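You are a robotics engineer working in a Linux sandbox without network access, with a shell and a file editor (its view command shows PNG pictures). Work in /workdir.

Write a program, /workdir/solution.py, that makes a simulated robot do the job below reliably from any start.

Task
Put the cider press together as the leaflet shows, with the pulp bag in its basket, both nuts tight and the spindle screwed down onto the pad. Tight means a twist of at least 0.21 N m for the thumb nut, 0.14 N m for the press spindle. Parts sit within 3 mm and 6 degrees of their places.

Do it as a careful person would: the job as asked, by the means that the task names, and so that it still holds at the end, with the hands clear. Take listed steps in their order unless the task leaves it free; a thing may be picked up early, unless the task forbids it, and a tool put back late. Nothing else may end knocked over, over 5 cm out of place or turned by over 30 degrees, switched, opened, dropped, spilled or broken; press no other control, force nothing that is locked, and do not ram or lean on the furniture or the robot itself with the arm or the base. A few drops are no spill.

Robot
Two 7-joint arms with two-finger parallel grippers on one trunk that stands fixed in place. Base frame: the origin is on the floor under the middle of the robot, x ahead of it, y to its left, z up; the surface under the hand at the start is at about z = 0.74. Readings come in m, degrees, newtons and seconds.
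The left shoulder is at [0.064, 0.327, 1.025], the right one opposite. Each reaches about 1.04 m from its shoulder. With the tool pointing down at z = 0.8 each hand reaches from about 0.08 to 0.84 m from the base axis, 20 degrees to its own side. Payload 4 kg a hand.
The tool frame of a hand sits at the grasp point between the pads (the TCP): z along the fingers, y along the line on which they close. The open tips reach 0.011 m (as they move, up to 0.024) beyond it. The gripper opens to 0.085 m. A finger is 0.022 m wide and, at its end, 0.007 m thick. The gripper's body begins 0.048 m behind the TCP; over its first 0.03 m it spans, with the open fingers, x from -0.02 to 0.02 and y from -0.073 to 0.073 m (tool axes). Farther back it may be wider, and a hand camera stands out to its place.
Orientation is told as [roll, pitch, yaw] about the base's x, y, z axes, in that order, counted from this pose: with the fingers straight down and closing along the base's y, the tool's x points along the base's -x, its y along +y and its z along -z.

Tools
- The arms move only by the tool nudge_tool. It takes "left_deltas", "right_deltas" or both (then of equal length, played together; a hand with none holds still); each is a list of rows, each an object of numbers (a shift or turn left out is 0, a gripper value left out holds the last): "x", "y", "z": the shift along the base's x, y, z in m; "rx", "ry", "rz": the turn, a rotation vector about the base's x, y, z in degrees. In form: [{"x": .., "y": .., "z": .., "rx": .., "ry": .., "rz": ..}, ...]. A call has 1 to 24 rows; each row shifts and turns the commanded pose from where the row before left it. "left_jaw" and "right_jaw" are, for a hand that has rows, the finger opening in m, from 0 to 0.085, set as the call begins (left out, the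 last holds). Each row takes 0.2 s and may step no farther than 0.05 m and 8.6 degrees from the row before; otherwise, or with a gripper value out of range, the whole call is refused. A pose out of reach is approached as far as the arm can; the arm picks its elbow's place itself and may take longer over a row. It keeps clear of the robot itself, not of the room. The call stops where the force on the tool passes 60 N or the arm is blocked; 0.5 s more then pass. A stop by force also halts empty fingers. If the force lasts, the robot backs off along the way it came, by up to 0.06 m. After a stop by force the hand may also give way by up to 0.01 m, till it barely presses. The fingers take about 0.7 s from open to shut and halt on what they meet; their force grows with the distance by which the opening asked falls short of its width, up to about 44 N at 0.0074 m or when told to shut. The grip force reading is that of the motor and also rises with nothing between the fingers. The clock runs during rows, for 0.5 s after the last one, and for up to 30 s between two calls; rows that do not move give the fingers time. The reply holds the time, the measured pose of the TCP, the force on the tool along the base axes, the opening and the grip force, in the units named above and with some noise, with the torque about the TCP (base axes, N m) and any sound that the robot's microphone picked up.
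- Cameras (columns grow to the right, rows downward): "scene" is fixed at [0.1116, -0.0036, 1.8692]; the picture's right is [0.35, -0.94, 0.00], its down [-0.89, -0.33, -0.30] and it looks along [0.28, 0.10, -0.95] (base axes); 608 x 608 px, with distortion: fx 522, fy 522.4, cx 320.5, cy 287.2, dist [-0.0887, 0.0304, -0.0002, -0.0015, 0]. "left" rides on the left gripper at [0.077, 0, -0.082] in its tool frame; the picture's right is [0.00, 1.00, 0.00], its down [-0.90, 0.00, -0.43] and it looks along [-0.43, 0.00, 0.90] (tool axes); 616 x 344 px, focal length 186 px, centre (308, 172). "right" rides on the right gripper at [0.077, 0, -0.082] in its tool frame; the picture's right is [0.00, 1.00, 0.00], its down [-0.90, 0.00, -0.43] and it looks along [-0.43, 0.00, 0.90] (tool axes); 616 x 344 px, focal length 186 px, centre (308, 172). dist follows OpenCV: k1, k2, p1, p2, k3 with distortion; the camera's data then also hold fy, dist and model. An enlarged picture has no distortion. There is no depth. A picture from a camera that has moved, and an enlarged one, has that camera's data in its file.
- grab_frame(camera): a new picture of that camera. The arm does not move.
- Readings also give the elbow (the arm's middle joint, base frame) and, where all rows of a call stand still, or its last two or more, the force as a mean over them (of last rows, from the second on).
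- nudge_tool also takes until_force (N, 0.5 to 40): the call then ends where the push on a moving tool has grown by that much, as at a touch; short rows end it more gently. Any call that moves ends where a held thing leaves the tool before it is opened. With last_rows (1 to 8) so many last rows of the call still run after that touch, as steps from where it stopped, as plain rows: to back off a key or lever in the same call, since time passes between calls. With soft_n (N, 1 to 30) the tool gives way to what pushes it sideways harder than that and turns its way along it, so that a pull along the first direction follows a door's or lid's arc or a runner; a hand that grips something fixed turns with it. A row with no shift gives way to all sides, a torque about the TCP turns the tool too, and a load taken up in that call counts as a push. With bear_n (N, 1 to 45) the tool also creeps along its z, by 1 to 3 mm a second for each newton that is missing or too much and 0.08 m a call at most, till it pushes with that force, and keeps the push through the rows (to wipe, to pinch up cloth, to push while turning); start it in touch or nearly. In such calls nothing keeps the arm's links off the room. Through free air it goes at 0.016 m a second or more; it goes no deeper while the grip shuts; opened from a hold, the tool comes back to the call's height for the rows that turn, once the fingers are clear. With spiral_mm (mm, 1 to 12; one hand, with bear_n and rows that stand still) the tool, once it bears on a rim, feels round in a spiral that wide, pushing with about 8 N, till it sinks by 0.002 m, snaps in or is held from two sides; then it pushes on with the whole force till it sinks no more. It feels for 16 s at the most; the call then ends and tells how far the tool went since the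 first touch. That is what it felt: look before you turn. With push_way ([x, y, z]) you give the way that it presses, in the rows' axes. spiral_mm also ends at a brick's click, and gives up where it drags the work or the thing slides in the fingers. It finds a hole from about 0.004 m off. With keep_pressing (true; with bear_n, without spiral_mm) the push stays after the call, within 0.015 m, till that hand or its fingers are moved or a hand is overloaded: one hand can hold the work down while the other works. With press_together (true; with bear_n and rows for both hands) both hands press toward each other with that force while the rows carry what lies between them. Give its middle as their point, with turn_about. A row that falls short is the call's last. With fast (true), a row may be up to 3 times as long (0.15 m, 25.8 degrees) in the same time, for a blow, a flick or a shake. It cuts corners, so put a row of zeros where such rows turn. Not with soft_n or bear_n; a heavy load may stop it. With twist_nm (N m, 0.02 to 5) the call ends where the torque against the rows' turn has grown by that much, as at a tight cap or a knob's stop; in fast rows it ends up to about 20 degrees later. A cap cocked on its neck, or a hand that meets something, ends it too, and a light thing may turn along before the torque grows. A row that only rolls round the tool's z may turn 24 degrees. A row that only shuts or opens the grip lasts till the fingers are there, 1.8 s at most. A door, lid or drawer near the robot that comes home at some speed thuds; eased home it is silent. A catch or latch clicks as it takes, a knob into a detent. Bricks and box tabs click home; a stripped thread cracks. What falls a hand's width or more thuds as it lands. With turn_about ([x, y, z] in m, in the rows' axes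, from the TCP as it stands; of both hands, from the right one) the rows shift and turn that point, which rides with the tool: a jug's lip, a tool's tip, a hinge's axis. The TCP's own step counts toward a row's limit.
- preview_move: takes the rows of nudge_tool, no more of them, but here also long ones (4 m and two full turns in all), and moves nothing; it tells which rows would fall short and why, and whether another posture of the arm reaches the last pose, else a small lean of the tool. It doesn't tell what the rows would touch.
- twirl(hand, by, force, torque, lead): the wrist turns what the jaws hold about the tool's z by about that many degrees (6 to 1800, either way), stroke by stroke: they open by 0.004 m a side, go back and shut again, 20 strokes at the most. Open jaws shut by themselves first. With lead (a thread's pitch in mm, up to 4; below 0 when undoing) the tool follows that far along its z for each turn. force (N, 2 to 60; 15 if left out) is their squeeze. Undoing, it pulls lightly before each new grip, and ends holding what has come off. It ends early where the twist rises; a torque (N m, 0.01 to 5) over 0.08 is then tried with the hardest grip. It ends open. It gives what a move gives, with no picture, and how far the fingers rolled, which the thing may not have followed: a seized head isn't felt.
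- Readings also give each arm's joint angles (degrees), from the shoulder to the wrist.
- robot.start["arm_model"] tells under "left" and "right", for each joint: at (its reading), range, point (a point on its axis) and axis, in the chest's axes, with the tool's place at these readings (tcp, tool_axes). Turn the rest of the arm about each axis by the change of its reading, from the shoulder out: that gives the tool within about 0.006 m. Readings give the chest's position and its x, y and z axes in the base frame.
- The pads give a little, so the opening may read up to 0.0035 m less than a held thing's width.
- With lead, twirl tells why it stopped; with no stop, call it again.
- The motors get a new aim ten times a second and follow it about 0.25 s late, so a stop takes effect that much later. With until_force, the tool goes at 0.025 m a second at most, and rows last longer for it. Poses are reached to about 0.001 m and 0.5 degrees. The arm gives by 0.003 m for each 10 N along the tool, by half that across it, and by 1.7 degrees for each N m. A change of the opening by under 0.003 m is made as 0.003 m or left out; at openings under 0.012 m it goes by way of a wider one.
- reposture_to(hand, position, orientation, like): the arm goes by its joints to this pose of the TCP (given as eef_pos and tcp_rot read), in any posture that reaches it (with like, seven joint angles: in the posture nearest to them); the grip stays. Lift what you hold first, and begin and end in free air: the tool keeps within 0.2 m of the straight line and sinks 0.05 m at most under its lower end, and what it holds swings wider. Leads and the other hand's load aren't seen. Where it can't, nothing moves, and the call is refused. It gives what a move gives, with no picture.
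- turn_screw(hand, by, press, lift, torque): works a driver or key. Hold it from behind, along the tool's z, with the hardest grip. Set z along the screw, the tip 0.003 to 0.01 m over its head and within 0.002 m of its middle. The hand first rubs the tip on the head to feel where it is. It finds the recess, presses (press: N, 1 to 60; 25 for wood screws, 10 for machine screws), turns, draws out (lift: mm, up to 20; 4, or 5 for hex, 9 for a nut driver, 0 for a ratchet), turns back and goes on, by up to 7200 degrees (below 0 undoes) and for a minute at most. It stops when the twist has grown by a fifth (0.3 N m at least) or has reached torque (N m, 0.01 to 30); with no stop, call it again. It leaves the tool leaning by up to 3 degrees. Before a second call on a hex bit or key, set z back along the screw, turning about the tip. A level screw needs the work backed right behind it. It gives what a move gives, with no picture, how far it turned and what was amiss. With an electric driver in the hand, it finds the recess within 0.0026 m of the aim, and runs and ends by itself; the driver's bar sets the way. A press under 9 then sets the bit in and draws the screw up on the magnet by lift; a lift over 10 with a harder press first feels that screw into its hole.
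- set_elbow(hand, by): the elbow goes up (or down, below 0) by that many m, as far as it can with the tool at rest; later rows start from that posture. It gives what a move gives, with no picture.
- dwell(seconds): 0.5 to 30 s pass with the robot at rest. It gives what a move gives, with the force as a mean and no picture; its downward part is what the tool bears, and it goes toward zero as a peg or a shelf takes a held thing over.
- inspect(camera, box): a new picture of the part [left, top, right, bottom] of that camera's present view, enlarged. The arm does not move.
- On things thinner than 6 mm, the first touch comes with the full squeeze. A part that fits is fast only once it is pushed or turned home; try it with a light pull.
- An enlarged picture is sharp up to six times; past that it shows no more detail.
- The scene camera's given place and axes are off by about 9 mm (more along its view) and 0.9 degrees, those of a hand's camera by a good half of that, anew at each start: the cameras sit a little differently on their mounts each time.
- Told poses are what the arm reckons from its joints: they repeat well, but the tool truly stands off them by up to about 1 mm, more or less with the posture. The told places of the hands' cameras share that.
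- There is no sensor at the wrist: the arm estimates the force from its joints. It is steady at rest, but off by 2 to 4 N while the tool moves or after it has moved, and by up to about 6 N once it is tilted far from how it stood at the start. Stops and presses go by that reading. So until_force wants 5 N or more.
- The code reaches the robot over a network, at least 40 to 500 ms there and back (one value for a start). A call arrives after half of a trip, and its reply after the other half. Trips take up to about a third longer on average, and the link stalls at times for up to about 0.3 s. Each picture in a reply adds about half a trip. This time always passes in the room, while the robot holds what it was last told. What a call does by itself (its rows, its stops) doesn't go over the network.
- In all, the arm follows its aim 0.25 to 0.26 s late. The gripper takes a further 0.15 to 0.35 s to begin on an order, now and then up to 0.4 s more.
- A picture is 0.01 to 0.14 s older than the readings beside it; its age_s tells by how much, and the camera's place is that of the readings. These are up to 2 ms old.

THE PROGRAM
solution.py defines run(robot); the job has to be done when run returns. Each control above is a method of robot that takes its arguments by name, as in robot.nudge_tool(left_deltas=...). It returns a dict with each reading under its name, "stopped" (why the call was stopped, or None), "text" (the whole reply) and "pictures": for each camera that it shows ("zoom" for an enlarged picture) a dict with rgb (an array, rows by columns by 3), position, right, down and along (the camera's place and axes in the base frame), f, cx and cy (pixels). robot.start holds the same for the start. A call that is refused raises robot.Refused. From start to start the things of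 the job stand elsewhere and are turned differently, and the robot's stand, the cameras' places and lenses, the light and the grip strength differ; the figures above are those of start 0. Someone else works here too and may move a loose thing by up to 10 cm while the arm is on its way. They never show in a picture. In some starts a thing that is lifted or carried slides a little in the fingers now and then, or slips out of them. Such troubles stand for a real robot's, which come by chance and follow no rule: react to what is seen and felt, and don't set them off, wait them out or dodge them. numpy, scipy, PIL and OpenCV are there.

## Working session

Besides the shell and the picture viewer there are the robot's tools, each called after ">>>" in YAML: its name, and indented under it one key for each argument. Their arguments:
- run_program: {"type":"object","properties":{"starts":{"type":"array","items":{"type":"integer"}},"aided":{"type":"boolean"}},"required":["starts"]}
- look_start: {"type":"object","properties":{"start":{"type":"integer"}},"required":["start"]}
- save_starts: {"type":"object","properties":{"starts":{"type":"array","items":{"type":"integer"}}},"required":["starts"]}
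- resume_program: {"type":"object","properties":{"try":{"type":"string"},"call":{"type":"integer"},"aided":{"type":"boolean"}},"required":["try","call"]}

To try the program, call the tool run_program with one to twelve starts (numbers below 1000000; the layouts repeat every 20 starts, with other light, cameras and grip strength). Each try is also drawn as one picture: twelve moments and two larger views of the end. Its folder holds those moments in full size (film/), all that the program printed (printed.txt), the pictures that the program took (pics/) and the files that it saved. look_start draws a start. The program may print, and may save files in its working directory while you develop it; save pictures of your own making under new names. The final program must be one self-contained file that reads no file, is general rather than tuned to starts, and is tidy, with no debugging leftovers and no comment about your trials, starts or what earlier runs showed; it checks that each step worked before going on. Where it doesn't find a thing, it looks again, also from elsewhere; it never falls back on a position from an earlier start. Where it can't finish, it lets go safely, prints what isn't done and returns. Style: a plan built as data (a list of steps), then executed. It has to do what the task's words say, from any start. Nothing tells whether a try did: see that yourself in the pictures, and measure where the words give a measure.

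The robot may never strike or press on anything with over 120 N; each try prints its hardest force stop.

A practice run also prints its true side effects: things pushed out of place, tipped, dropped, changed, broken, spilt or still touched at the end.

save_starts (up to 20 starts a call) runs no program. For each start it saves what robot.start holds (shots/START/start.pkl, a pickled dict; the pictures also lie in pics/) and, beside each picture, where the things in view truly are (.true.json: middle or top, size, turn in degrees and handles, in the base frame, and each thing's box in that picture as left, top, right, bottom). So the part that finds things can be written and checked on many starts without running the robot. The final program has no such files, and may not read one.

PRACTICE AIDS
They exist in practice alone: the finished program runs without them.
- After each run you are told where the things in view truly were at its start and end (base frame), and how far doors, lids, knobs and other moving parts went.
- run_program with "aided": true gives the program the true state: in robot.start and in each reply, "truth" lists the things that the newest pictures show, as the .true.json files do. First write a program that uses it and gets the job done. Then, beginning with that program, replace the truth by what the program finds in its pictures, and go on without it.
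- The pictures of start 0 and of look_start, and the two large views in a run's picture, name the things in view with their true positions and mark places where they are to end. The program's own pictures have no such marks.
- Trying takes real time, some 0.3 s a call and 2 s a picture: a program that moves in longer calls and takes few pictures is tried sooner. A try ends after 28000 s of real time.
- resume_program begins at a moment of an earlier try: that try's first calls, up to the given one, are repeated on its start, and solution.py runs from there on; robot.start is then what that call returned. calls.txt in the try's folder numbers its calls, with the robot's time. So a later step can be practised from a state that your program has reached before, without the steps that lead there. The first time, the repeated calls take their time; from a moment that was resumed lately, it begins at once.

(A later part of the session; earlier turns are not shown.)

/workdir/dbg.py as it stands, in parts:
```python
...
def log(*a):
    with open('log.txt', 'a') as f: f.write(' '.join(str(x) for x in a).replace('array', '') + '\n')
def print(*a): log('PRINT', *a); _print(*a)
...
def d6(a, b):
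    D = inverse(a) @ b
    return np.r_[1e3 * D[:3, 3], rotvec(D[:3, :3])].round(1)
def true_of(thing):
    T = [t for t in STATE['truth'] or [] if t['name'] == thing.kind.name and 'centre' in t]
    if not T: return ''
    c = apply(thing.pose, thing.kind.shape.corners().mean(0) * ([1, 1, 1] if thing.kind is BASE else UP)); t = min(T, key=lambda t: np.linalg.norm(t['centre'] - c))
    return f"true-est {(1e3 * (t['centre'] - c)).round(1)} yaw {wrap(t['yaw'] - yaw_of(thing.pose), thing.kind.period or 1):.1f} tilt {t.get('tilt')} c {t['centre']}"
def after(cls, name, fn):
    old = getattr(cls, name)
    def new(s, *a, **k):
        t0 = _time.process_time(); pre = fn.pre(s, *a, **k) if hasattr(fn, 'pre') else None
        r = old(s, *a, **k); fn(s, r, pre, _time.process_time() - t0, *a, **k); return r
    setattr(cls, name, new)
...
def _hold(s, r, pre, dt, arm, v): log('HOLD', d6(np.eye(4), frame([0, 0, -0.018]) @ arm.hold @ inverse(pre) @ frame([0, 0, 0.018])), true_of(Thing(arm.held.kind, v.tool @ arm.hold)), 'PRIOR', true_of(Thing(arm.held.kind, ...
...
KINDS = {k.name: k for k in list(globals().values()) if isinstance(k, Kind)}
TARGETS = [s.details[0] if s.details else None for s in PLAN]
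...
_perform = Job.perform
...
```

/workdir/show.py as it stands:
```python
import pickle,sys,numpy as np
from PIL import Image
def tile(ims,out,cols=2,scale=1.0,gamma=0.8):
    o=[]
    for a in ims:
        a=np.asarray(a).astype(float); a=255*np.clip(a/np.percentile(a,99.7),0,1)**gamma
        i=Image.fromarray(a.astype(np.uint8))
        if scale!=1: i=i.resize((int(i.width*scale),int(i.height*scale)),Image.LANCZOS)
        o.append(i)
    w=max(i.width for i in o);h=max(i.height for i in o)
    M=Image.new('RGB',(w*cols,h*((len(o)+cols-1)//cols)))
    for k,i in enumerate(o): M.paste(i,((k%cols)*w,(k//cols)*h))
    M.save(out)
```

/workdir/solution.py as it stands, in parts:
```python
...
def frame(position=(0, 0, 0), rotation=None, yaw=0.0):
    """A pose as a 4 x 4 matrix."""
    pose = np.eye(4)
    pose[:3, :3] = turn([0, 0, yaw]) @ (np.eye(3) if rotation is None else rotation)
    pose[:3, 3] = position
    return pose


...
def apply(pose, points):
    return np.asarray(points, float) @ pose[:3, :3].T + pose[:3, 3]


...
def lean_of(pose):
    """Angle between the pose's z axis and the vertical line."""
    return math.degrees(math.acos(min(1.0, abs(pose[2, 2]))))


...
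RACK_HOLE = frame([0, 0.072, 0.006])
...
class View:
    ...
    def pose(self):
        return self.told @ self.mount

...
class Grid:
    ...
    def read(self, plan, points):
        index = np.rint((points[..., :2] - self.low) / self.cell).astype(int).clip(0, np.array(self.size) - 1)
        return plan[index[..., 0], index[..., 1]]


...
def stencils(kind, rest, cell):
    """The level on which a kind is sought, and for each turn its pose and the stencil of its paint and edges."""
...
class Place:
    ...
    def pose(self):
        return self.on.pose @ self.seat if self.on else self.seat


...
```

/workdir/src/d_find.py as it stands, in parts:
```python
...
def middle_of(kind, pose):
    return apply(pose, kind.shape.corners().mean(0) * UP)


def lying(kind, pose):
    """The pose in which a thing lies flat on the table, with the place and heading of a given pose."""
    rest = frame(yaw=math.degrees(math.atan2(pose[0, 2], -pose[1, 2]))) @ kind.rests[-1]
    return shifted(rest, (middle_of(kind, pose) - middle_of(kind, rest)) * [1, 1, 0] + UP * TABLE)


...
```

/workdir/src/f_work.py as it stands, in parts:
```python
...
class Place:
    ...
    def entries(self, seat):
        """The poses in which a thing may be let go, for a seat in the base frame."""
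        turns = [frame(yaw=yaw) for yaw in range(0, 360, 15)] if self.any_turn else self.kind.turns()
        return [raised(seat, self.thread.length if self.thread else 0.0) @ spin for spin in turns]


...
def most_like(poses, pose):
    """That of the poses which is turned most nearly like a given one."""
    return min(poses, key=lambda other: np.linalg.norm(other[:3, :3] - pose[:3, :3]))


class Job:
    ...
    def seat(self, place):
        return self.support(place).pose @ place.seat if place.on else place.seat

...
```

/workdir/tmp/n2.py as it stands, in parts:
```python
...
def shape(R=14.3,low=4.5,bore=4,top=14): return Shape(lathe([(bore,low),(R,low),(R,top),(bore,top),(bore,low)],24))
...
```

```bash
cd /workdir && cat dbg.py build.py dev.py L S py
```

```text
# ---- development harness
import pickle, time as _time, traceback, base64, zlib
np.set_printoptions(suppress=True, linewidth=200, precision=4)
_print = print
def log(*a):
    with open('log.txt', 'a') as f: f.write(' '.join(str(x) for x in a).replace('array', '') + '\n')
def print(*a): log('PRINT', *a); _print(*a)
PICS = []; STATE = {'n': 0, 'truth': None, 'job': None}
def short(v):
    if isinstance(v, list) and v and isinstance(v[0], dict):
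        return f"{len(v)}r" + str([round(sum(r.get(k, 0) for r in v) * m, 1) for k, m in (('x', 1e3), ('y', 1e3), ('z', 1e3), ('rx', 1), ('ry', 1), ('rz', 1))]).replace(' ', '')
    return round(v, 4) if isinstance(v, float) else v
class Spy:
    def __init__(s, robot): s.r = robot; s.start = robot.start; s.Refused = robot.Refused; STATE['truth'] = robot.start.get('truth')
    def __getattr__(s, name):
        def call(**k):
            r = getattr(s.r, name)(**k); STATE['n'] += 1
            if r.get('truth'): STATE['truth'] = r['truth']
            h = k.get('hand') or k.get('camera') or ('left' if 'left_deltas' in k else 'right')
            t = f"  #{STATE['n']} {name[:6]} {h[0]} " + ' '.join(f"{a.replace(h + '_', '')}={short(v)}" for a, v in k.items() if a not in ('hand', 'camera', 'like', 'position', 'orientation'))
            if h + '_eef_pos' in r:
                arm = [a for a in STATE['job'].arms if a.side == h][0]
                R = Rotation.from_euler('xyz', r[h + '_tcp_rot'], degrees=True).as_matrix() @ TOOL_DOWN
                t += f" t={r['time_s']} p={(1e3 * (r[h + '_eef_pos'] - arm.offset)).round(1)} e={(1e3 * (r[h + '_eef_pos'] - arm.offset - arm.aim[:3, 3])).round(1)}{rotvec(R @ arm.aim[:3, :3].T).round(1)} F={np.round(r[h + '_ft_force']).astype(int)} Tz={r[h + '_wrist_torque'][2]} w={r[h + '_gripper_width'] * 1e3:.1f} q={np.round(r[h + '_joint angles']).astype(int)}"
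                extra = (r['text'].split('chest axes')[-1] + '\n').split('\n', 1)[-1]
                extra = ' | '.join(l for l in extra.split('\n') if l.strip() and not l.startswith('truth') and l != r['stopped'])[:400]
                if r['stopped'] or extra: t += f" STOP={(r['stopped'] or '').replace('the force on the tool changed by as much as was asked', 'felt').split('; the commanded')[0][:140]} {extra}"
            log(' '.join(t.split()).replace('[ ', '['))
            return r
        return call
def d6(a, b):
    D = inverse(a) @ b
    return np.r_[1e3 * D[:3, 3], rotvec(D[:3, :3])].round(1)
def true_of(thing):
    T = [t for t in STATE['truth'] or [] if t['name'] == thing.kind.name and 'centre' in t]
    if not T: return ''
    c = apply(thing.pose, thing.kind.shape.corners().mean(0) * ([1, 1, 1] if thing.kind is BASE else UP)); t = min(T, key=lambda t: np.linalg.norm(t['centre'] - c))
    return f"true-est {(1e3 * (t['centre'] - c)).round(1)} yaw {wrap(t['yaw'] - yaw_of(thing.pose), thing.kind.period or 1):.1f} tilt {t.get('tilt')} c {t['centre']}"
def after(cls, name, fn):
    old = getattr(cls, name)
    def new(s, *a, **k):
        t0 = _time.process_time(); pre = fn.pre(s, *a, **k) if hasattr(fn, 'pre') else None
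        r = old(s, *a, **k); fn(s, r, pre, _time.process_time() - t0, *a, **k); return r
    setattr(cls, name, new)
def _pic(s, v, pre, dt, *a, **k):
    PICS.append(dict(n=STATE['n'], hand=s.side, jpg=cv2.imencode('.png', v.rgb)[1], f=v.f, centre=v.centre, told=v.told, mount=s.mount.copy(), w=s.opening, held=s.held and (s.held.kind.name, s.hold),
                     things=[(t.kind.name, t.pose.copy(), t.held) for t in s.scene.things], truth=STATE['truth']))
after(Arm, 'picture', _pic)
after(Job, 'calibrate', lambda s, r, pre, dt, arm, v: log('CAL', arm.side, d6(np.eye(4), arm.mount), np.round(rotvec(arm.mount[:3, :3]), 2), f'{dt:.1f}s'))
after(Job, 'survey', lambda s, r, pre, dt: [log('FOUND', t.kind.name, t.pose[:3, 3].round(3), round(yaw_of(t.pose)), round(lean_of(t.pose)), true_of(t)) for t in s.scene.things if t.kind is not STAVE])
def _loc(s, r, pre, dt, t, v): log('LOCATE', t.kind.name, d6(pre, t.pose), true_of(t), f'{dt:.1f}s')
_loc.pre = lambda s, t, v: t.pose
after(Job, 'locate', _loc)
def _hold(s, r, pre, dt, arm, v): log('HOLD', d6(np.eye(4), frame([0, 0, -0.018]) @ arm.hold @ inverse(pre) @ frame([0, 0, 0.018])), true_of(Thing(arm.held.kind, v.tool @ arm.hold)), 'PRIOR', true_of(Thing(arm.held.kind, v.tool @ pre)).split(' tilt')[0])
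_hold.pre = lambda s, arm, v: arm.hold
after(Job, 'check_hold', _hold)
after(Job, 'choose', lambda s, g, pre, dt, t, p: log('CHOOSE', t.kind.name, g.arm.side, g.grip.point, 'yaw', round(yaw_of(g.tool)), 'lean', round(lean_of(g.tool)), 'final' if g.place is p else ('stage', g.place.pose()[:3, 3]), f'{dt:.1f}s'))
after(Job, 'lower', lambda s, r, pre, dt, arm, p, tool, *a: log('LOWER', r, (1e3 * (arm.pose[:3, 3] - tool[:3, 3])).round(1)))
after(Job, 'confirm', lambda s, r, pre, dt, arm, t, p: log('CONFIRM', t.kind.name, d6(s.last[0], s.last[1]), round(s.last[2], 2), true_of(t)))
after(Job, 'catch_thread', lambda s, r, pre, dt, arm, p: log('THREAD', r, (1e3 * (arm.held.pose[:3, 3] - p.pose()[:3, 3])).round(1)))
after(Job, 'touch_top', lambda s, r, pre, dt, arm, t: log('TOUCH', round(1e3 * (t.pose[2, 3] - (t.on.pose @ t.target.seat)[2, 3]), 1)))
after(Job, 'seek', lambda s, r, pre, dt, t: log('SEEK', t.kind.name, t.pose[:3, 3].round(3), round(yaw_of(t.pose)), round(lean_of(t.pose)), true_of(t)))
_refine = refine
def refine(kind, pose, views, *a, **k):
    p, sh = _refine(kind, pose, views, *a, **k)
    if STATE.get('verbose') and kind is not RACK: log('   refine', kind.name, d6(pose, p), round(sh, 2))
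    return p, sh
KINDS = {k.name: k for k in list(globals().values()) if isinstance(k, Kind)}
TARGETS = [s.details[0] if s.details else None for s in PLAN]
def snapshot(job, k):
    T = job.scene.things
    return dict(k=k, n=STATE['n'], fence=job.scene.fence, outline=job.outline, start=STATE['start'],
                things=[(t.kind.name, t.pose, T.index(t.on) if t.on else None, TARGETS.index(t.target) if t.target else None, job.arms.index(t.arm) if t.arm else None) for t in T],
                arms=[dict(mount=a.mount.copy(), offset=a.offset, aim=a.aim) for a in job.arms])
RESUME = None; SNAPS = {}; LAST = 99; SKIP = False
_init = Job.__init__
def _new_init(job, spy):
    snap = STATE['snap'] = RESUME and pickle.loads(zlib.decompress(base64.b64decode(RESUME)))
    now = spy.start
    if snap: spy.start = snap['start']
    STATE['start'] = {k: v for k, v in spy.start.items() if k not in ('pictures', 'truth', 'text')}
    STATE['start']['pictures'] = {h: {**spy.start['pictures'][h], 'rgb': np.zeros((9, 9, 3), np.uint8)} for h in ('left', 'right')}
    _init(job, spy); STATE['job'] = job
    if snap:
        STATE['n'] = snap['n']; job.scene.fence = snap['fence']; job.outline = snap['outline']
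        job.scene.things = [Thing(KINDS[t[0]], t[1]) for t in snap['things']]
        for t, d in zip(job.scene.things, snap['things']):
            t.on = None if d[2] is None else job.scene.things[d[2]]
            if len(d) == 4: t.target = TARGETS[1] if d[3] else None
            else: t.target = None if d[3] is None else TARGETS[d[3]]; t.arm = None if d[4] is None else job.arms[d[4]]
        if len(snap['things'][0]) == 4: snap['k'] += 1
        for a, d in zip(job.arms, snap['arms']):
            a.mount[:] = d['mount']; a.offset = d['offset']; a.aim = d['aim']
        r = now if 'left_eef_pos' in now else spy.dwell(seconds=0.5)
        for a in job.arms:
            a.note(r)
            if snap.get('sync'): a.aim = a.pose
Job.__init__ = _new_init
_perform = Job.perform
def _new_perform(job, step):
    k = [s is step for s in PLAN].index(True)
    if STATE['snap'] and k < STATE['snap']['k'] or k > LAST: return
    if k: SNAPS[k] = snapshot(job, k); STATE['verbose'] = True
    if k == LAST: return extra(job)
    if SKIP and step.action is Job.tighten: return
    log('STEP', k, step.text, 'after call', STATE['n'], 'cpu', round(_time.process_time()))
    _perform(job, step)
Job.perform = _new_perform
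_run = run
def run(robot):
    try: _run(Spy(robot))
    except Exception:
        log(traceback.format_exc()); _print(traceback.format_exc()[-600:])
    pickle.dump(dict(pics=PICS, snaps=SNAPS), open('log.pkl', 'wb'))
def extra(job): pass
#!/usr/bin/env python3
"""build.py [final] | [last=K] [resume=runs/xxx:K] [extra=file]"""
import sys,glob,pickle,zlib,base64
a=dict(x.split('=') if '=' in x else (x,1) for x in sys.argv[1:])
s='\n'.join(open(f).read() for f in sorted(glob.glob('/workdir/src/[a-z]_*.py')))
if 'final' not in a:
    s+=open('/workdir/dbg.py').read()
    if 'last' in a: s+=f"\nLAST={a['last']}\n"
    if 'skip' in a: s+='\nSKIP=True\n'
    if 'resume' in a:
        d,k=a['resume'].split(':'); sn=pickle.load(open(d+'/log.pkl','rb'))['snaps'][int(k)]
        if 'call' in a: sn['n']=int(a['call']); sn['sync']=True
        s+=f"\nRESUME={base64.b64encode(zlib.compress(pickle.dumps(sn)))!r}\n"; print('resume at call',sn['n'])
    if 'extra' in a: s+=open(a['extra']).read()
open('/workdir/solution.py','w').write(s); compile(s,'solution.py','exec')
import glob,pickle,sys
for f in sorted(glob.glob('/workdir/src/[a-y]_*.py')): exec(compile(open(f).read(),f,'exec'))
from show import tile
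np.set_printoptions(precision=4,suppress=True,linewidth=160)
def overlay(v,items,blockers=(),scale=1):
    a=v.rgb.astype(float); im=(255*np.clip(a/np.percentile(a,99.7),0,1)**0.8).astype(np.uint8)
    if scale!=1: im=cv2.resize(im,None,fx=scale,fy=scale,interpolation=cv2.INTER_CUBIC)
    for k,(s,T) in enumerate(items):
        o=v.outline(s,T,list(blockers)+[x for j,x in enumerate(items) if j!=k],400)[0]
        for p in v.project(apply(T,o))[0]: 
            x,y=np.rint((p+0.5)*scale-0.5).astype(int); im[y,x]=(255,0,255); im[min(y+1,im.shape[0]-1),x]=(255,0,255)
    return im
def crop(v,im,s,T,pad=15):
    p=v.project(apply(T,s.corners()))[0]; a=np.clip(p.min(0)-pad,0,v.size-2).astype(int); b=np.clip(p.max(0)+pad,a+2,v.size).astype(int)
    return im[a[1]:b[1],a[0]:b[0]]
KINDS = {k.name: k for k in list(globals().values()) if isinstance(k, Kind)}
def logpics(run):
    return {p['n']: p for p in pickle.load(open(f'/workdir/runs/{run}/log.pkl', 'rb'))['pics']}
def as_view(p, mount=None):
    t = p['told']
    pic = dict(rgb=cv2.imdecode(p['jpg'], 1), f=p['f'], cx=p['centre'][0] + .5, cy=p['centre'][1] + .5, right=t[:3, 0], down=t[:3, 1], along=t[:3, 2], position=t[:3, 3])
    return View(pic, p['mount'].copy() if mount is None else mount, p['w'], [(KINDS[p['held'][0]].shape, p['held'][1])] if p['held'] else [])
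def drawn(p, scale=1, names=None, pads=True):
    v = as_view(p)
    items = [(KINDS[n].shape, v.tool @ p['held'][1] if h and p['held'] else T) for n, T, h in p['things'] if names is None or n in names]
    return overlay(v, items + [(pads_shape(v.opening), v.tool)] * pads, scale=scale)
#!/bin/bash
# L run : short log (no plain moves)
sed 's/ q=\[[^]]* \([-0-9]*\)\]/ q7=\1/' runs/$1/log.txt | grep -v inspec | grep -E -v '^#[0-9]+ nudge_ . deltas=[^ ]* (jaw=[0-9.]* )?(until_force=8 )?t=[^S]*$' | cut -c1-${2:-300}
#!/bin/bash
# S run step [width]: short log of one step
awk -v k=$2 '/^STEP/{on=($2==k)} on' runs/$1/log.txt | sed 's/ q=\[[^]]* \([-0-9]*\)\]/ q7=\1/; s/ t=[0-9.]*//; s/nudge_ //; s/deltas=//; s/stopped in row [0-9]* ([a-z]* hand): //; s/until_force/uf/; s/-0\.0\b/0/g; s/0\.0\b/0/g' | grep -v inspec | grep -E -v '^#[0-9]+ . [^ ]* (jaw=[0-9.]* )?(uf=8 )?p=[^S]*$' | sed 's/  */ /g' | cut -c1-${3:-190}
#!/bin/bash
PYTHONPATH=/workdir:/workdir/tmp:$PYTHONPATH exec python3 "$@"
```

```bash
cd /workdir && cat > tmp/e1.py <<'EOF'
import re
s=open('dbg.py').read()
s=s.replace("def _hold(s, r, pre, dt, arm, v): log('HOLD',","def _hold(s, r, pre, dt, arm, v, kn): log('HOLD', f'{dt:.1f}s',")
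s=s.replace("_hold.pre = lambda s, arm, v: arm.hold","_hold.pre = lambda s, arm, v, kn: arm.hold")
s=s.replace("('stage', g.place.pose()[:3, 3])","('stage', s.seat(g.place)[:3, 3], round(lean_of(s.seat(g.place))))")
s=s.replace("log('CONFIRM', t.kind.name, d6(s.last[0], s.last[1]), round(s.last[2], 2), true_of(t))","log('CONFIRM', t.kind.name, d6(most_like(p.entries(s.seat(p)), t.pose), t.pose), true_of(t))")
s=s.replace("p.pose()[:3, 3]","s.seat(p)[:3, 3]")
s=s.replace("(t.on.pose @ t.target.seat)[2, 3]","s.seat(t.place)[2, 3]")
s=s.replace("TARGETS.index(t.target) if t.target else None","TARGETS.index(t.place) if t.place else None")
s=s.replace("""            if len(d) == 4: t.target = TARGETS[1] if d[3] else None
            else: t.target = None if d[3] is None else TARGETS[d[3]]; t.arm = None if d[4] is None else job.arms[d[4]]
        if len(snap['things'][0]) == 4: snap['k'] += 1
""","""            t.place = None if d[3] is None else TARGETS[d[3]]; t.arm = None if d[4] is None else job.arms[d[4]]
        job.scene.surveyed = True
""")
s=s.replace("""    _perform(job, step)
""","""    try: _perform(job, step)
    except Exception:
        log(traceback.format_exc()); raise
""")
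s=s.replace("_refine = refine","""def _lu(s, r, pre, dt, arm, p, tool, kn): log('LINEUP', d6(tool, r), f'{dt:.1f}s')
after(Job, 'line_up', _lu)
_fit = fit
def fit(shape, pose, views, doubt, *a, **k):
    p, sh = _fit(shape, pose, views, doubt, *a, **k)
    if STATE.get('verbose') and (any(shape is t.mark for t in TARGETS + [RACK_HOLE] if t) or k.get('widths', (0,))[0] == 8): log('   fit', 'tip' if 'widths' in k else 'mark', d6(pose, p), round(sh, 2))
    return p, sh
_refine = refine""")
open('dbg.py','w').write(s)
EOF
./py tmp/e1.py && ./build.py && time python3 -c "
import solution as S
print(len(S.PLAN))
for k in S.KINDS.values():
    print(k.name, k.shape.low.round(4), k.shape.high.round(4), len(k.dots))
    for r in range(len(k.rests)):
        if k.name!='stave' or r: 
            l,t=S.stencils(k,r,0.003); print('   ',r,round(l,4),len(t),t[0][1].shape)
import numpy as np
for k in (S.STAVE,S.SPINDLE):
    p=S.frame([.5,.1,.74],yaw=40)@k.rests[-1]
    print(S.lying(k,p)-p, S.apply(p,k.dots)[:,2].min(), S.middle_of(k,p))
"; cat tmp/a11.py
```

```text
22
press base [-0.134 -0.114  0.021] [0.134 0.092 0.182] 651
    0 0.776 71 (101, 101, 3)
rack [-0.1355 -0.047   0.    ] [0.1355 0.092  0.027 ] 644
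    0 0.767 86 (121, 121, 3)
leaflet [ 0.   -0.21  0.  ] [0.16   0.21   0.2771] 1332
    0 0.744 25 (153, 153, 3)
apple [-0.041 -0.041  0.   ] [0.041 0.041 0.13 ] 308
    0 0.816 1 (39, 39, 3)
pocket ring [-0.0676 -0.0676  0.    ] [0.0676 0.0676 0.024 ] 213
    0 0.764 5 (57, 57, 3)
stave [-0.0165 -0.0045  0.    ] [0.0165 0.0045 0.092 ] 64
    1 0.749 26 (45, 45, 3)
top hoop [-0.0709 -0.0709  0.    ] [0.0709 0.0709 0.021 ] 108
    0 0.761 5 (59, 59, 3)
pulp bag [-0.0403 -0.0403  0.    ] [0.0403 0.0403 0.088 ] 200
    0 0.803 1 (39, 39, 3)
pressing plate [-0.0465 -0.0465  0.    ] [0.0465 0.0465 0.0302] 144
    0 0.752 1 (43, 43, 3)
pressure pad [-0.022 -0.022  0.   ] [0.022  0.022  0.0156] 32
    0 0.7556 1 (27, 27, 3)
cross beam [-0.134 -0.017  0.   ] [0.134 0.017 0.016] 188
    0 0.756 36 (101, 101, 3)
thumb nut [-0.0147 -0.0147  0.    ] [0.0147 0.0147 0.014 ] 24
    0 0.754 1 (21, 21, 3)
spindle [-0.04   -0.0123  0.    ] [0.04   0.0123 0.085 ] 72
    0 0.825 11 (39, 39, 3)
    1 0.7577 40 (61, 61, 3)
[[0. 0. 0. 0.]
 [0. 0. 0. 0.]
 [0. 0. 0. 0.]
 [0. 0. 0. 0.]] 0.74 [0.5    0.1    0.7445]
[[0. 0. 0. 0.]
 [0. 0. 0. 0.]
 [0. 0. 0. 0.]
 [0. 0. 0. 0.]] 0.7399438777038426 [0.4796 0.1243 0.75  ]
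from dev import *
P=logpics(sys.argv[1]); ns=list(P)
later=[p for p in P.values() if p['things']][0]
M={h:[p for p in P.values() if p['hand']==h][-1]['mount'] for h in ('left','right')}
sc=[n for n in ns[:20] if not P[n]['things'] and abs(P[n]['f']-262)<3]
print(sc)
ims=[overlay(as_view(P[n],M[P[n]['hand']].copy()),[(KINDS[k].shape,T) for k,T,h in later['things']]) for n in sc[:6]]
tile(ims,'tmp/o.png',2,1,1)
real	0m1.556s
user	0m1.351s
sys	0m0.148s
```

>>> run_program:
  starts: [11,12,13,14]
  aided: true

```text
start 11: the program ran to its end; ended at 1338 s after 605 calls; force stops 0; side effects: none; picture: runs/024_start11/film.png
truly, at the start (base frame, m): press base middle [0.432, -0.05, 0.831], turned 174.0 degrees; pocket ring middle [0.287, 0.214, 0.752], turned 9.0 degrees; stave middle [0.423, 0.391, 0.792], turned -76.0 degrees; stave middle [0.44, 0.327, 0.792], turned -76.0 degrees; stave middle [0.456, 0.264, 0.792], turned -76.0 degrees; stave middle [0.473, 0.2, 0.792], turned -76.0 degrees; stave middle [0.467, 0.403, 0.792], turned -76.0 degrees; stave middle [0.483, 0.339, 0.792], turned -76.0 degrees; stave middle [0.5, 0.275, 0.792], turned -76.0 degrees; stave middle [0.516, 0.211, 0.792], turned -76.0 degrees; top hoop middle [0.309, -0.341, 0.75], turned -15.0 degrees; pulp bag middle [0.311, 0.383, 0.784], turned 19.0 degrees; pressing plate middle [0.32, -0.546, 0.755], turned 52.0 degrees; pressure pad middle [0.364, -0.205, 0.748], turned -180.0 degrees; cross beam middle [0.503, -0.379, 0.748], turned -90.0 degrees; thumb nut middle [0.442, -0.44, 0.747], turned -3.0 degrees
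truly, at the end (base frame, m): press base middle [0.432, -0.05, 0.831], turned 174.0 degrees; pocket ring middle [0.431, -0.062, 0.788], turned -6.0 degrees; stave middle [0.482, -0.047, 0.826], turned -73.0 degrees; stave middle [0.457, -0.015, 0.826], turned -28.0 degrees; stave middle [0.415, -0.01, 0.826], turned 17.0 degrees; stave middle [0.383, -0.037, 0.826], turned -118.0 degrees; stave middle [0.379, -0.077, 0.826], turned -73.0 degrees; stave middle [0.405, -0.11, 0.826], turned -28.0 degrees; stave middle [0.446, -0.114, 0.826], turned -163.0 degrees; stave middle [0.478, -0.088, 0.826], turned -118.0 degrees; top hoop middle [0.43, -0.063, 0.864], turned 39.0 degrees; pulp bag middle [0.43, -0.061, 0.826], turned -32.0 degrees; pressing plate middle [0.43, -0.062, 0.863], turned 121.0 degrees; pressure pad middle [0.429, -0.063, 0.88], turned -141.0 degrees; cross beam middle [0.431, -0.061, 0.904], turned 175.0 degrees; thumb nut middle [0.548, -0.073, 0.919], turned 114.0 degrees
start the spindle on its thread: the spindle slipped out of the fingers
start the spindle on its thread: the left arm finds no way
start the spindle on its thread: the left arm finds no way
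start the spindle on its thread: the left arm finds no way
start the spindle on its thread: the left arm finds no way
start the spindle on its thread: the left arm finds no way
Stopped: the left arm finds no way. Not done: start the spindle on its thread; tighten the spindle; take the hands away

start 12: the program ran to its end; ended at 1737 s after 659 calls; force stops 0; side effects: none; picture: runs/024_start12/film.png
truly, at the start (base frame, m): press base middle [0.495, 0.001, 0.831], turned -94.0 degrees; pocket ring middle [0.397, 0.248, 0.752], turned -94.0 degrees; stave middle [0.555, 0.413, 0.792], turned -95.0 degrees; stave middle [0.549, 0.348, 0.792], turned -95.0 degrees; stave middle [0.543, 0.282, 0.792], turned -95.0 degrees; stave middle [0.537, 0.216, 0.792], turned -95.0 degrees; stave middle [0.6, 0.409, 0.792], turned -95.0 degrees; stave middle [0.594, 0.344, 0.792], turned -95.0 degrees; stave middle [0.588, 0.278, 0.792], turned -95.0 degrees; stave middle [0.582, 0.212, 0.792], turned -95.0 degrees; top hoop middle [0.406, -0.246, 0.75], turned -107.0 degrees; pulp bag middle [0.42, 0.45, 0.784], turned -149.0 degrees; pressing plate middle [0.41, -0.429, 0.755], turned 42.0 degrees; pressure pad middle [0.58, -0.225, 0.748], turned 142.0 degrees; cross beam middle [0.658, -0.308, 0.748], turned -85.0 degrees; thumb nut middle [0.336, -0.069, 0.747], turned 90.0 degrees
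truly, at the end (base frame, m): press base middle [0.495, 0.001, 0.831], turned -94.0 degrees; pocket ring middle [0.506, -0.001, 0.788], turned -139.0 degrees; stave middle [0.554, -0.025, 0.826], turned -116.0 degrees; stave middle [0.557, 0.016, 0.826], turned -71.0 degrees; stave middle [0.53, 0.047, 0.826], turned -26.0 degrees; stave middle [0.489, 0.05, 0.826], turned -161.0 degrees; stave middle [0.458, 0.023, 0.826], turned -117.0 degrees; stave middle [0.455, -0.018, 0.826], turned -72.0 degrees; stave middle [0.483, -0.049, 0.826], turned -26.0 degrees; stave middle [0.523, -0.052, 0.826], turned 19.0 degrees; top hoop middle [0.506, -0.001, 0.864], turned -94.0 degrees; pulp bag middle [0.505, 0.0, 0.826], turned 154.0 degrees; pressing plate middle [0.506, 0.001, 0.863], turned 83.0 degrees; pressure pad middle [0.506, 0.001, 0.88], turned 169.0 degrees; cross beam middle [0.506, 0.0, 0.904], turned -94.0 degrees; thumb nut middle [0.514, 0.118, 0.919], turned 171.0 degrees
put the pulp bag in the basket: the pulp bag slipped out of the fingers
tighten the first thumb nut: the thumb nut is not where it should be
start the spindle on its thread: the fingers met something on their way to the spindle
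start the spindle on its thread: the left arm finds no way
start the spindle on its thread: the left arm finds no way
start the spindle on its thread: the left arm finds no way
start the spindle on its thread: the left arm finds no way
Stopped: the left arm finds no way. Not done: start the spindle on its thread; tighten the spindle; take the hands away

start 13: the program ran to its end; ended at 602 s after 416 calls; force stops 0; side effects: none; picture: runs/024_start13/film.png
truly, at the start (base frame, m): press base middle [0.393, 0.101, 0.831], turned 10.0 degrees; pocket ring middle [0.33, 0.395, 0.752], turned 168.0 degrees; stave middle [0.473, 0.54, 0.792], turned -87.0 degrees; stave middle [0.476, 0.474, 0.792], turned -87.0 degrees; stave middle [0.48, 0.408, 0.792], turned -87.0 degrees; stave middle [0.484, 0.343, 0.792], turned -87.0 degrees; stave middle [0.518, 0.543, 0.792], turned -87.0 degrees; stave middle [0.521, 0.477, 0.792], turned -87.0 degrees; stave middle [0.525, 0.411, 0.792], turned -87.0 degrees; stave middle [0.529, 0.345, 0.792], turned -87.0 degrees; top hoop middle [0.38, -0.137, 0.75], turned 108.0 degrees; pulp bag middle [0.276, 0.551, 0.784], turned -160.0 degrees; pressing plate middle [0.331, -0.38, 0.755], turned 45.0 degrees; pressure pad middle [0.619, 0.013, 0.748], turned 26.0 degrees; cross beam middle [0.553, -0.19, 0.748], turned -95.0 degrees; thumb nut middle [0.623, -0.155, 0.747], turned 37.0 degrees
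truly, at the end (base frame, m): press base middle [0.393, 0.101, 0.831], turned 10.0 degrees; pocket ring middle [0.391, 0.113, 0.788], turned 99.0 degrees; stave middle [0.444, 0.1, 0.826], turned -103.0 degrees; stave middle [0.437, 0.141, 0.826], turned -58.0 degrees; stave middle [0.404, 0.165, 0.826], turned -13.0 degrees; stave middle [0.363, 0.159, 0.826], turned 32.0 degrees; stave middle [0.339, 0.125, 0.826], turned -103.0 degrees; stave middle [0.346, 0.084, 0.826], turned -59.0 degrees; stave middle [0.379, 0.06, 0.826], turned -14.0 degrees; stave middle [0.419, 0.067, 0.826], turned -149.0 degrees; top hoop middle [0.391, 0.113, 0.864], turned 144.0 degrees; pulp bag middle [0.391, 0.113, 0.826], turned 122.0 degrees; pressing plate middle [0.39, 0.112, 0.863], turned 116.0 degrees; pressure pad middle [0.39, 0.112, 0.88], turned 20.0 degrees; cross beam middle [0.391, 0.112, 0.904], turned -169.0 degrees; thumb nut middle [0.623, -0.155, 0.747], turned 37.0 degrees
lay the cross beam over the studs: the cross beam slipped out of the fingers
start the first thumb nut on its thread: the right arm finds no way
start the first thumb nut on its thread: the right arm finds no way
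start the first thumb nut on its thread: the right arm finds no way
start the first thumb nut on its thread: the right arm finds no way
start the first thumb nut on its thread: the right arm finds no way
Stopped: the right arm finds no way. Not done: start the first thumb nut on its thread; tighten the first thumb nut; start the second thumb nut on its thread; tighten the second thumb nut; start the spindle on its thread; tighten the spindle; take the hands away

start 14: the program ran to its end; ended at 741 s after 543 calls; force stops 0; side effects: none; picture: runs/024_start14/film.png
truly, at the start (base frame, m): press base middle [0.409, -0.054, 0.831], turned -91.0 degrees; pocket ring middle [0.302, 0.235, 0.752], turned -84.0 degrees; stave middle [0.473, 0.376, 0.792], turned -88.0 degrees; stave middle [0.476, 0.31, 0.792], turned -88.0 degrees; stave middle [0.478, 0.244, 0.792], turned -88.0 degrees; stave middle [0.481, 0.178, 0.792], turned -88.0 degrees; stave middle [0.518, 0.378, 0.792], turned -88.0 degrees; stave middle [0.521, 0.312, 0.792], turned -88.0 degrees; stave middle [0.523, 0.246, 0.792], turned -88.0 degrees; stave middle [0.526, 0.18, 0.792], turned -88.0 degrees; top hoop middle [0.265, -0.285, 0.75], turned 6.0 degrees; pulp bag middle [0.274, 0.402, 0.784], turned 30.0 degrees; pressing plate middle [0.369, -0.462, 0.755], turned -68.0 degrees; pressure pad middle [0.414, -0.273, 0.748], turned 16.0 degrees; cross beam middle [0.557, -0.342, 0.748], turned -84.0 degrees; thumb nut middle [0.263, -0.119, 0.747], turned 78.0 degrees
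truly, at the end (base frame, m): press base middle [0.409, -0.054, 0.831], turned -91.0 degrees; pocket ring middle [0.421, -0.055, 0.788], turned -135.0 degrees; stave middle [0.471, -0.075, 0.826], turned -112.0 degrees; stave middle [0.471, -0.034, 0.826], turned -68.0 degrees; stave middle [0.441, -0.005, 0.826], turned -23.0 degrees; stave middle [0.4, -0.005, 0.826], turned -158.0 degrees; stave middle [0.231, 0.107, 0.786], turned -66.0 degrees; stave middle [0.371, -0.076, 0.826], turned -68.0 degrees; stave middle [0.4, -0.105, 0.826], turned -23.0 degrees; stave middle [0.441, -0.105, 0.826], turned -158.0 degrees; top hoop middle [0.268, 0.124, 0.791], turned 97.0 degrees; pulp bag middle [0.274, 0.402, 0.784], turned 30.0 degrees; pressing plate middle [0.369, -0.462, 0.755], turned -68.0 degrees; pressure pad middle [0.414, -0.273, 0.748], turned 16.0 degrees; cross beam middle [0.557, -0.342, 0.748], turned -84.0 degrees; thumb nut middle [0.472, -0.449, 0.747], turned -165.0 degrees
stand stave 3 in its pocket: the stave does not go into its place
stand stave 7 in its pocket: the stave does not go into its place
set the top hoop on the staves: the top hoop does not sit right
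set the top hoop on the staves: the top hoop does not go into its place
set the top hoop on the staves: the right arm was held up
set the top hoop on the staves: the right arm was held up
set the top hoop on the staves: the top hoop is not where it should be
Stopped: the top hoop is not where it should be. Not done: set the top hoop on the staves; put the pulp bag in the basket; lay the pressing plate on the bag; set the pressure pad on the plate; lay the cross beam over the studs; start the first thumb nut on its thread; tighten the first thumb nut; start the second thumb nut on its thread; tighten the second thumb nut; start the spindle on its thread; tighten the spindle; take the hands away
```

```bash
cd /workdir && ./S 024_start14 4 200 | head -70; ./S 024_start14 10 200
```

```text
STEP 4 stand stave 3 in its pocket after call 147 cpu 26
CHOOSE stave left (0, 0, 92) yaw 92 lean 0 final 0.0s
 refine stave [-2.4 -0.2 -0. 0. 0. -1.1] 0.75
LOCATE stave [-1.4 -0.2 0. 0. 0. -1. ] true-est [-1. -2.4 0. ] yaw 0.8 tilt 0 c [0.478, 0.244, 0.792] 0.8s
HOLD 0.1s [0. 0.2 1.7 0. 0. 0. ] true-est [ 0.6 -0.3 0.4] yaw -0.4 tilt 0 c [0.444, -0.007, 0.929] PRIOR true-est [ 0.5 -0.5 -1.4] yaw -0.4
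 refine press base [ 0.2 -0.1 0. 0. 0. 0. ] 0.69
 refine pocket ring [0. 0.4 0. 0. 0. 0.2] 0.64
LINEUP [-0.1 -0.3 -1.7 0. -0. -0.2] 0.5s
#168 l 13r[0,0,-31.0,0,0,0] uf=10 p=[443.7 -5.9 888.3] e=[0.5 -0.8 24. ][-0. 0.4 -0.3] F=[-2 -2 1] Tz=-0.12 w=8.8 q7=-35 STOP=felt
LOWER False [ 0.5 -0.7 17.9]
HOLD 0.2s [ 0.7 -0. 2.9 0.4 5. 0. ] true-est [-2.2 0.5 4.7] yaw 0.1 tilt 0 c [0.444, -0.006, 0.932] PRIOR true-est [ 0.6 -0.5 1.8] yaw 0.1
 refine press base [-0.1 0. 0. 0. 0. -0.1] 0.69
 refine pocket ring [-0. 0. 0. 0. 0. 0.1] 0.65
LINEUP [ 1. -0.2 -2.9 -0.4 -5. -0.1] 0.6s
#181 l 13r[0,0,-31.0,0,0,0] uf=10 p=[445.7 -6.2 886.4] e=[1.1 -0.5 18.6][0. -0.4 0.3] F=[0 -1 0] Tz=-0.1 w=8.8 q7=-32 STOP=felt
LOWER False [ 1.4 -0.8 13.1]
HOLD 0.2s [-0.1 -0. 0.8 0.2 -1.4 -0. ] true-est [-0.9 -0.4 5.5] yaw 0.1 tilt 7 c [0.441, -0.006, 0.935] PRIOR true-est [-1.7 0.1 4.7] yaw 0.1
 refine press base [ 0.1 -0.1 0. 0. 0. -0. ] 0.71
 refine pocket ring [-0.1 0. 0. 0. 0. 0. ] 0.64
LINEUP [-0.5 0. -0.7 -0.2 1.4 0. ] 0.6s
#194 l 13r[0,0,-31.0,0,0,0] uf=10 p=[444.1 -5.2 886.2] e=[0.4 -0.3 17.5][-0.1 0.2 -0.3] F=[0 -1 1] Tz=-0.05 w=8.8 q7=-32 STOP=felt
LOWER False [ 0.3 0.1 12.1]
PRINT stand stave 3 in its pocket: the stave does not go into its place
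HOLD 0.1s [0. 0. 0.5 0. 0. 0. ] true-est [-1.1 1.6 7.2] yaw -0.3 tilt 8 c [0.279, 0.131, 0.807] PRIOR true-est [-1.1 1.6 6.6] yaw -0.3
LINEUP [-0. -0. -0.5 -0. -0. -0. ] 0.2s
#204 l 5r[0,0,-11.0,0,0,0] uf=10 p=[281.1 129.5 829.3] e=[0.3 0.1 0.7][-0.1 -0.3 0.2] F=[-2 -1 2] Tz=-0.05 w=8.8 q7=-12
LOWER True [ 0.3 0.1 -5.3]
CHOOSE stave left (0, 0, 92) yaw 120 lean 0 final 0.0s
 refine stave [-9.9 -0. 0. -0. -0. -0.8] 0.81
 refine stave [-2.6 -2.7 0. 0. 0. 4.3] 0.23
 refine stave [-3.2 -1.7 -0. 0. 0. 11.1] 0.48
 refine stave [5.4 0.5 0. 0. 0. 9.7] 0.69
 refine stave [-1.5 0. -2.7 0. 1. 0. ] 0.62
LOCATE stave [-9.9 -0. 0. -0. -0. -0.8] true-est [ 0.4 -2.6 5.3] yaw 1.5 tilt 0 c [0.276, 0.136, 0.786] 0.3s
HOLD 0.1s [-0. 0.2 -1.9 0. -0. 0. ] true-est [ 1.4 -1.3 3. ] yaw -0.2 tilt 1 c [0.444, -0.007, 0.935] PRIOR true-est [ 1.3 -1.5 4.9] yaw -0.2
 refine press base [-0.2 0.3 0. 0. 0. 0. ] 0.71
 refine pocket ring [ 0.1 -0.2 0. 0. 0. 0. ] 0.65
LINEUP [ 0.1 -0.3 1.9 -0. 0. -0.1] 0.5s
#227 l 13r[0,0,-31.0,0,0,0] uf=10 p=[442.9 -5.7 883.6] e=[-0.3 -0.4 21.5][0.1 -0.1 0.1] F=[-2 -1 1] Tz=-0.09 w=8.8 q7=-34 STOP=felt
LOWER False [-0.3 -0.6 16.3]
HOLD 0.2s [ 0.1 0.1 0. -0.4 0.9 0. ] true-est [ 0.5 -1.1 3.6] yaw -0.2 tilt 1 c [0.444, -0.007, 0.933] PRIOR true-est [ 0.8 -1.6 3.6] yaw -0.2
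 refine press base [ 0.1 -0.1 -0. 0. 0. 0. ] 0.69
 refine pocket ring [ 0. 0. 0. 0. 0. -0.] 0.64
LINEUP [ 0.1 0.1 -0. 0.4 -0.9 -0. ] 0.6s
#240 l 13r[0,0,-31.0,0,0,0] uf=10 p=[443. -5.3 864.1] e=[0.1 0.3 3.2][0. -0.1 0.2] F=[-2 0 7] Tz=0.05 w=8.8 q7=-34
LOWER True [-0.3 -0.1 -3.2]
 refine stave [0.6 0.2 0. 0. 0. 0.1] 0.72
 fit tip [ 1.6 0.2 1.5 0.1 -0.5 0. ] 0.76
CONFIRM stave [0.6 0.2 0. 0. 0. 0.1] true-est [-0.4 -0.6 0. ] yaw -0.2 tilt 0 c [0.443, -0.006, 0.826]
STEP 10 set the top hoop on the staves after call 426 cpu 41
CHOOSE top hoop right [51.7373 21.4303 21. ] yaw -152 lean 8 final 0.1s
#429 repost l p=[420.2 450. 1079.6] e=[0.2 -0. -0.4][0.1 0.3 0.1] F=[0 0 -1] Tz=-0.02 w=22.1 q7=103
 refine top hoop [ 8.2 1.5 0. 0. 0. -0.5] 0.58
 refine top hoop [ 1.9 -1.2 0. 0. 0. -3.8] 0.58
 refine top hoop [-7.8 -1.1 -0. 0. 0. 3.9] 0.39
 refine top hoop [-3.8 12.9 0. 0. 0. -3.7] 0.37
LOCATE top hoop [ 8.2 1.5 0. 0. 0. -0.5] true-est [-4.1 -1.7 -0.5] yaw 0.8 tilt 0 c [0.265, -0.285, 0.75] 0.2s
HOLD 0.3s [0.4 0.3 0.2 1.1 1.9 1. ] true-est [-2.7 -6.2 -1.1] yaw 1.1 tilt 0 c [0.419, -0.061, 0.897] PRIOR true-est [-1.9 -4.7 -0.4] yaw 0
 refine press base [-3.7 -0. 0. 0. 0. -2.4] 0.64
 refine pocket ring [ 0.2 -4.2 0. 0. 0. 2.2] 0.54
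LINEUP [-0.4 -3.7 -0.1 -1.1 -1.9 -0.8] 0.7s
#452 r 12r[0,0,-29.0,0,0,0] uf=10 p=[471.4 -71.7 896.5] e=[-0.3 0.3 12.5][0.4 -0. -0. ] F=[1 -1 1] Tz=0.08 w=12.0 q7=10 STOP=felt
LOWER True [0.4 1.5 6.9]
 refine top hoop [4.9 0.8 0. 0. 0. 1.4] 0.44
 fit tip [ 1.2 -0.2 1.8 0.1 -0.7 0. ] 0.46
PRINT set the top hoop on the staves: the top hoop does not sit right
CHOOSE top hoop right [51.7373 21.4303 21. ] yaw -111 lean 0 final 0.0s
 refine press base [2.8 0.6 0. 0. 0. 2.5] 0.52
 refine pocket ring [ 1.3 -1.1 0. 0. 0. -0.9] 0.6
 refine top hoop [ 2.5 4.7 0. 0. 0. -4.3] 0.51
LOCATE top hoop [-0.4 1. -0. 0. 0. -2.7] true-est [-3.9 -8.6 8.5] yaw 2.5 tilt 9 c [0.417, -0.058, 0.873] 0.6s
HOLD 0.3s [ 0.8 -0. -0.6 0.5 0.4 0.4] true-est [-2.1 -8.9 6.9] yaw -0.2 tilt 8 c [0.418, -0.067, 0.904] PRIOR true-est [-2. -8.5 7. ] yaw -0.6
 refine press base [-0.7 0. 0. 0. 0. -0.4] 0.69
 refine pocket ring [ 1.5 2.7 0. 0. 0. -1.4] 0.55
LINEUP [ 3.7 2.1 0.6 -0.5 -0.5 1.4] 0.7s
#479 r 12r[0,0,-29.0,0,0,0] uf=10 p=[372. -33.7 910.2] e=[1.4 2.8 29.7][0.7 -0.2 -0.1] F=[0 0 -2] Tz=0.1 w=12.5 q7=1 STOP=felt
LOWER False [ 0.8 1.5 22.2]
HOLD 0.3s [0.6 0.3 2.6 0.3 0.4 0.6] true-est [-2.3 -8.8 9.7] yaw 1.1 tilt 7 c [0.421, -0.066, 0.905] PRIOR true-est [-1.9 -8.9 6.8] yaw 0.5
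 refine press base [ 0.1 -0. 0. 0. 0. -0. ] 0.67
 refine pocket ring [-0. -0.2 0. 0. 0. 0. ] 0.55
LINEUP [-0.8 -0.5 -2.6 -0.3 -0.4 -0.6] 0.7s
#494 r 12r[0,0,-29.0,0,0,0] uf=10 p=[370.5 -33.9 908.4] e=[0.3 2.1 24.5][0.4 -0.1 0.1] F=[1 2 0] Tz=0.07 w=12.5 q7=1 STOP=felt
LOWER False [ 0.1 1.8 17.8]
HOLD 0.3s [ 0.2 0.5 0.1 0.5 -1.8 0.2] true-est [-2.5 -8.2 8.9] yaw 1.5 tilt 6 c [0.421, -0.066, 0.906] PRIOR true-est [-2.3 -8.6 8.3] yaw 1.2
 refine press base [-0.1 0.1 0. 0. 0. 0. ] 0.66
 refine pocket ring [-0.1 -0. 0. 0. 0. 0. ] 0.54
LINEUP [-0.7 -0.6 -0.1 -0.5 1.8 -0.3] 0.7s
#507 r 12r[0,0,-29.0,0,0,0] uf=10 p=[370.6 -34.6 908.3] e=[1.5 1.1 23.3][0.1 -0. -0.2] F=[1 0 -2] Tz=0.11 w=12.5 q7=1 STOP=felt
LOWER False [ 1. 1.4 17.6]
PRINT set the top hoop on the staves: the top hoop does not go into its place
#511 r 14r[-136.4,159.3,-122.8,-0.2,0,45.5] p=[232.7 125.1 802. ] e=[0.3 2.1 3.8][0.1 -0.2 0.5] F=[0 1 1] Tz=0.14 w=13.3 q7=10 STOP=the held thing left the tool
PRINT set the top hoop on the staves: the right arm was held up
PRINT set the top hoop on the staves: the right arm was held up
HOLD 0.3s [-0.1 0.2 -0.5 0.1 0.3 0.2] true-est [-1.4 -4.1 63.4] yaw 1.9 tilt 10 c [0.279, 0.133, 0.837] PRIOR true-est [-1.2 -4.3 63.8] yaw 1.7
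LINEUP [ 0.2 -0.2 0.5 -0.1 -0.3 -0.2] 0.4s
#524 r 3r[0,0,-10.5,0,0,0] uf=8 p=[223.9 105.7 790.7] e=[-3.4 -1.3 9.5][-0.9 0.4 -0. ] F=[-1 0 1] Tz=0.08 w=11.2 q7=8 STOP=felt
LOWER False [-3.4 -1.3 14.5]
HOLD 0.3s [-0.4 -0.6 11.9 0.2 0.1 0.1] true-est [-0.3 -3.2 82.3] yaw 2.1 tilt 10 c [0.28, 0.126, 0.836] PRIOR true-est [-0.4 -3.6 70.2] yaw 2.0
LINEUP [ 0.4 0.4 -11.9 -0.2 -0.1 -0.1] 0.4s
#533 r 5r[0,0,-11.0,0,0,0] uf=10 p=[228.2 107.8 790.2] e=[0.3 0.7 7.4][0. -0.2 0.1] F=[0 0 -1] Tz=0.06 w=11.2 q7=8 STOP=felt
LOWER True [0.8 0.5 2.1]
CHOOSE top hoop left [51.7373 21.4303 21. ] yaw 113 lean 0 final 0.0s
 refine top hoop [-5.1 2.9 0. -0. -0. 0.2] 0.21
 refine top hoop [-2.7 -5. -0. 0. 0. -0.2] 0.33
PRINT set the top hoop on the staves: the top hoop is not where it should be
Traceback (most recent call last):
 File "solution.py", line 1795, in _new_perform
 try: _perform(job, step)
 ~~~~~~~~^^^^^^^^^^^
 File "solution.py", line 1615, in perform
 raise setback
 File "solution.py", line 1610, in perform
 return step.action(self, *step.details)
 ~~~~~~~~~~~^^^^^^^^^^^^^^^^^^^^^
 File "solution.py", line 1519, in fit_part
 arm = self.fetch(thing, place)
 File "solution.py", line 1482, in fetch
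 grasp = self.take(thing, place)
 File "solution.py", line 1373, in take
 self.locate(thing, [arm.picture()])
 ~~~~~~~~~~~^^^^^^^^^^^^^^^^^^^^^^^^
 File "solution.py", line 1725, in new
 r = old(s, *a, **k); fn(s, r, pre, _time.process_time() - t0, *a, **k); return r
 File "solution.py", line 1244, in locate
 raise Missing(root)
<run_path>.Missing: the top hoop is not where it should be

PRINT Stopped: the top hoop is not where it should be. Not done: set the top hoop on the staves; put the pulp bag in the basket; lay the pressing plate on the bag; set the pressure pad on the plate; l
```

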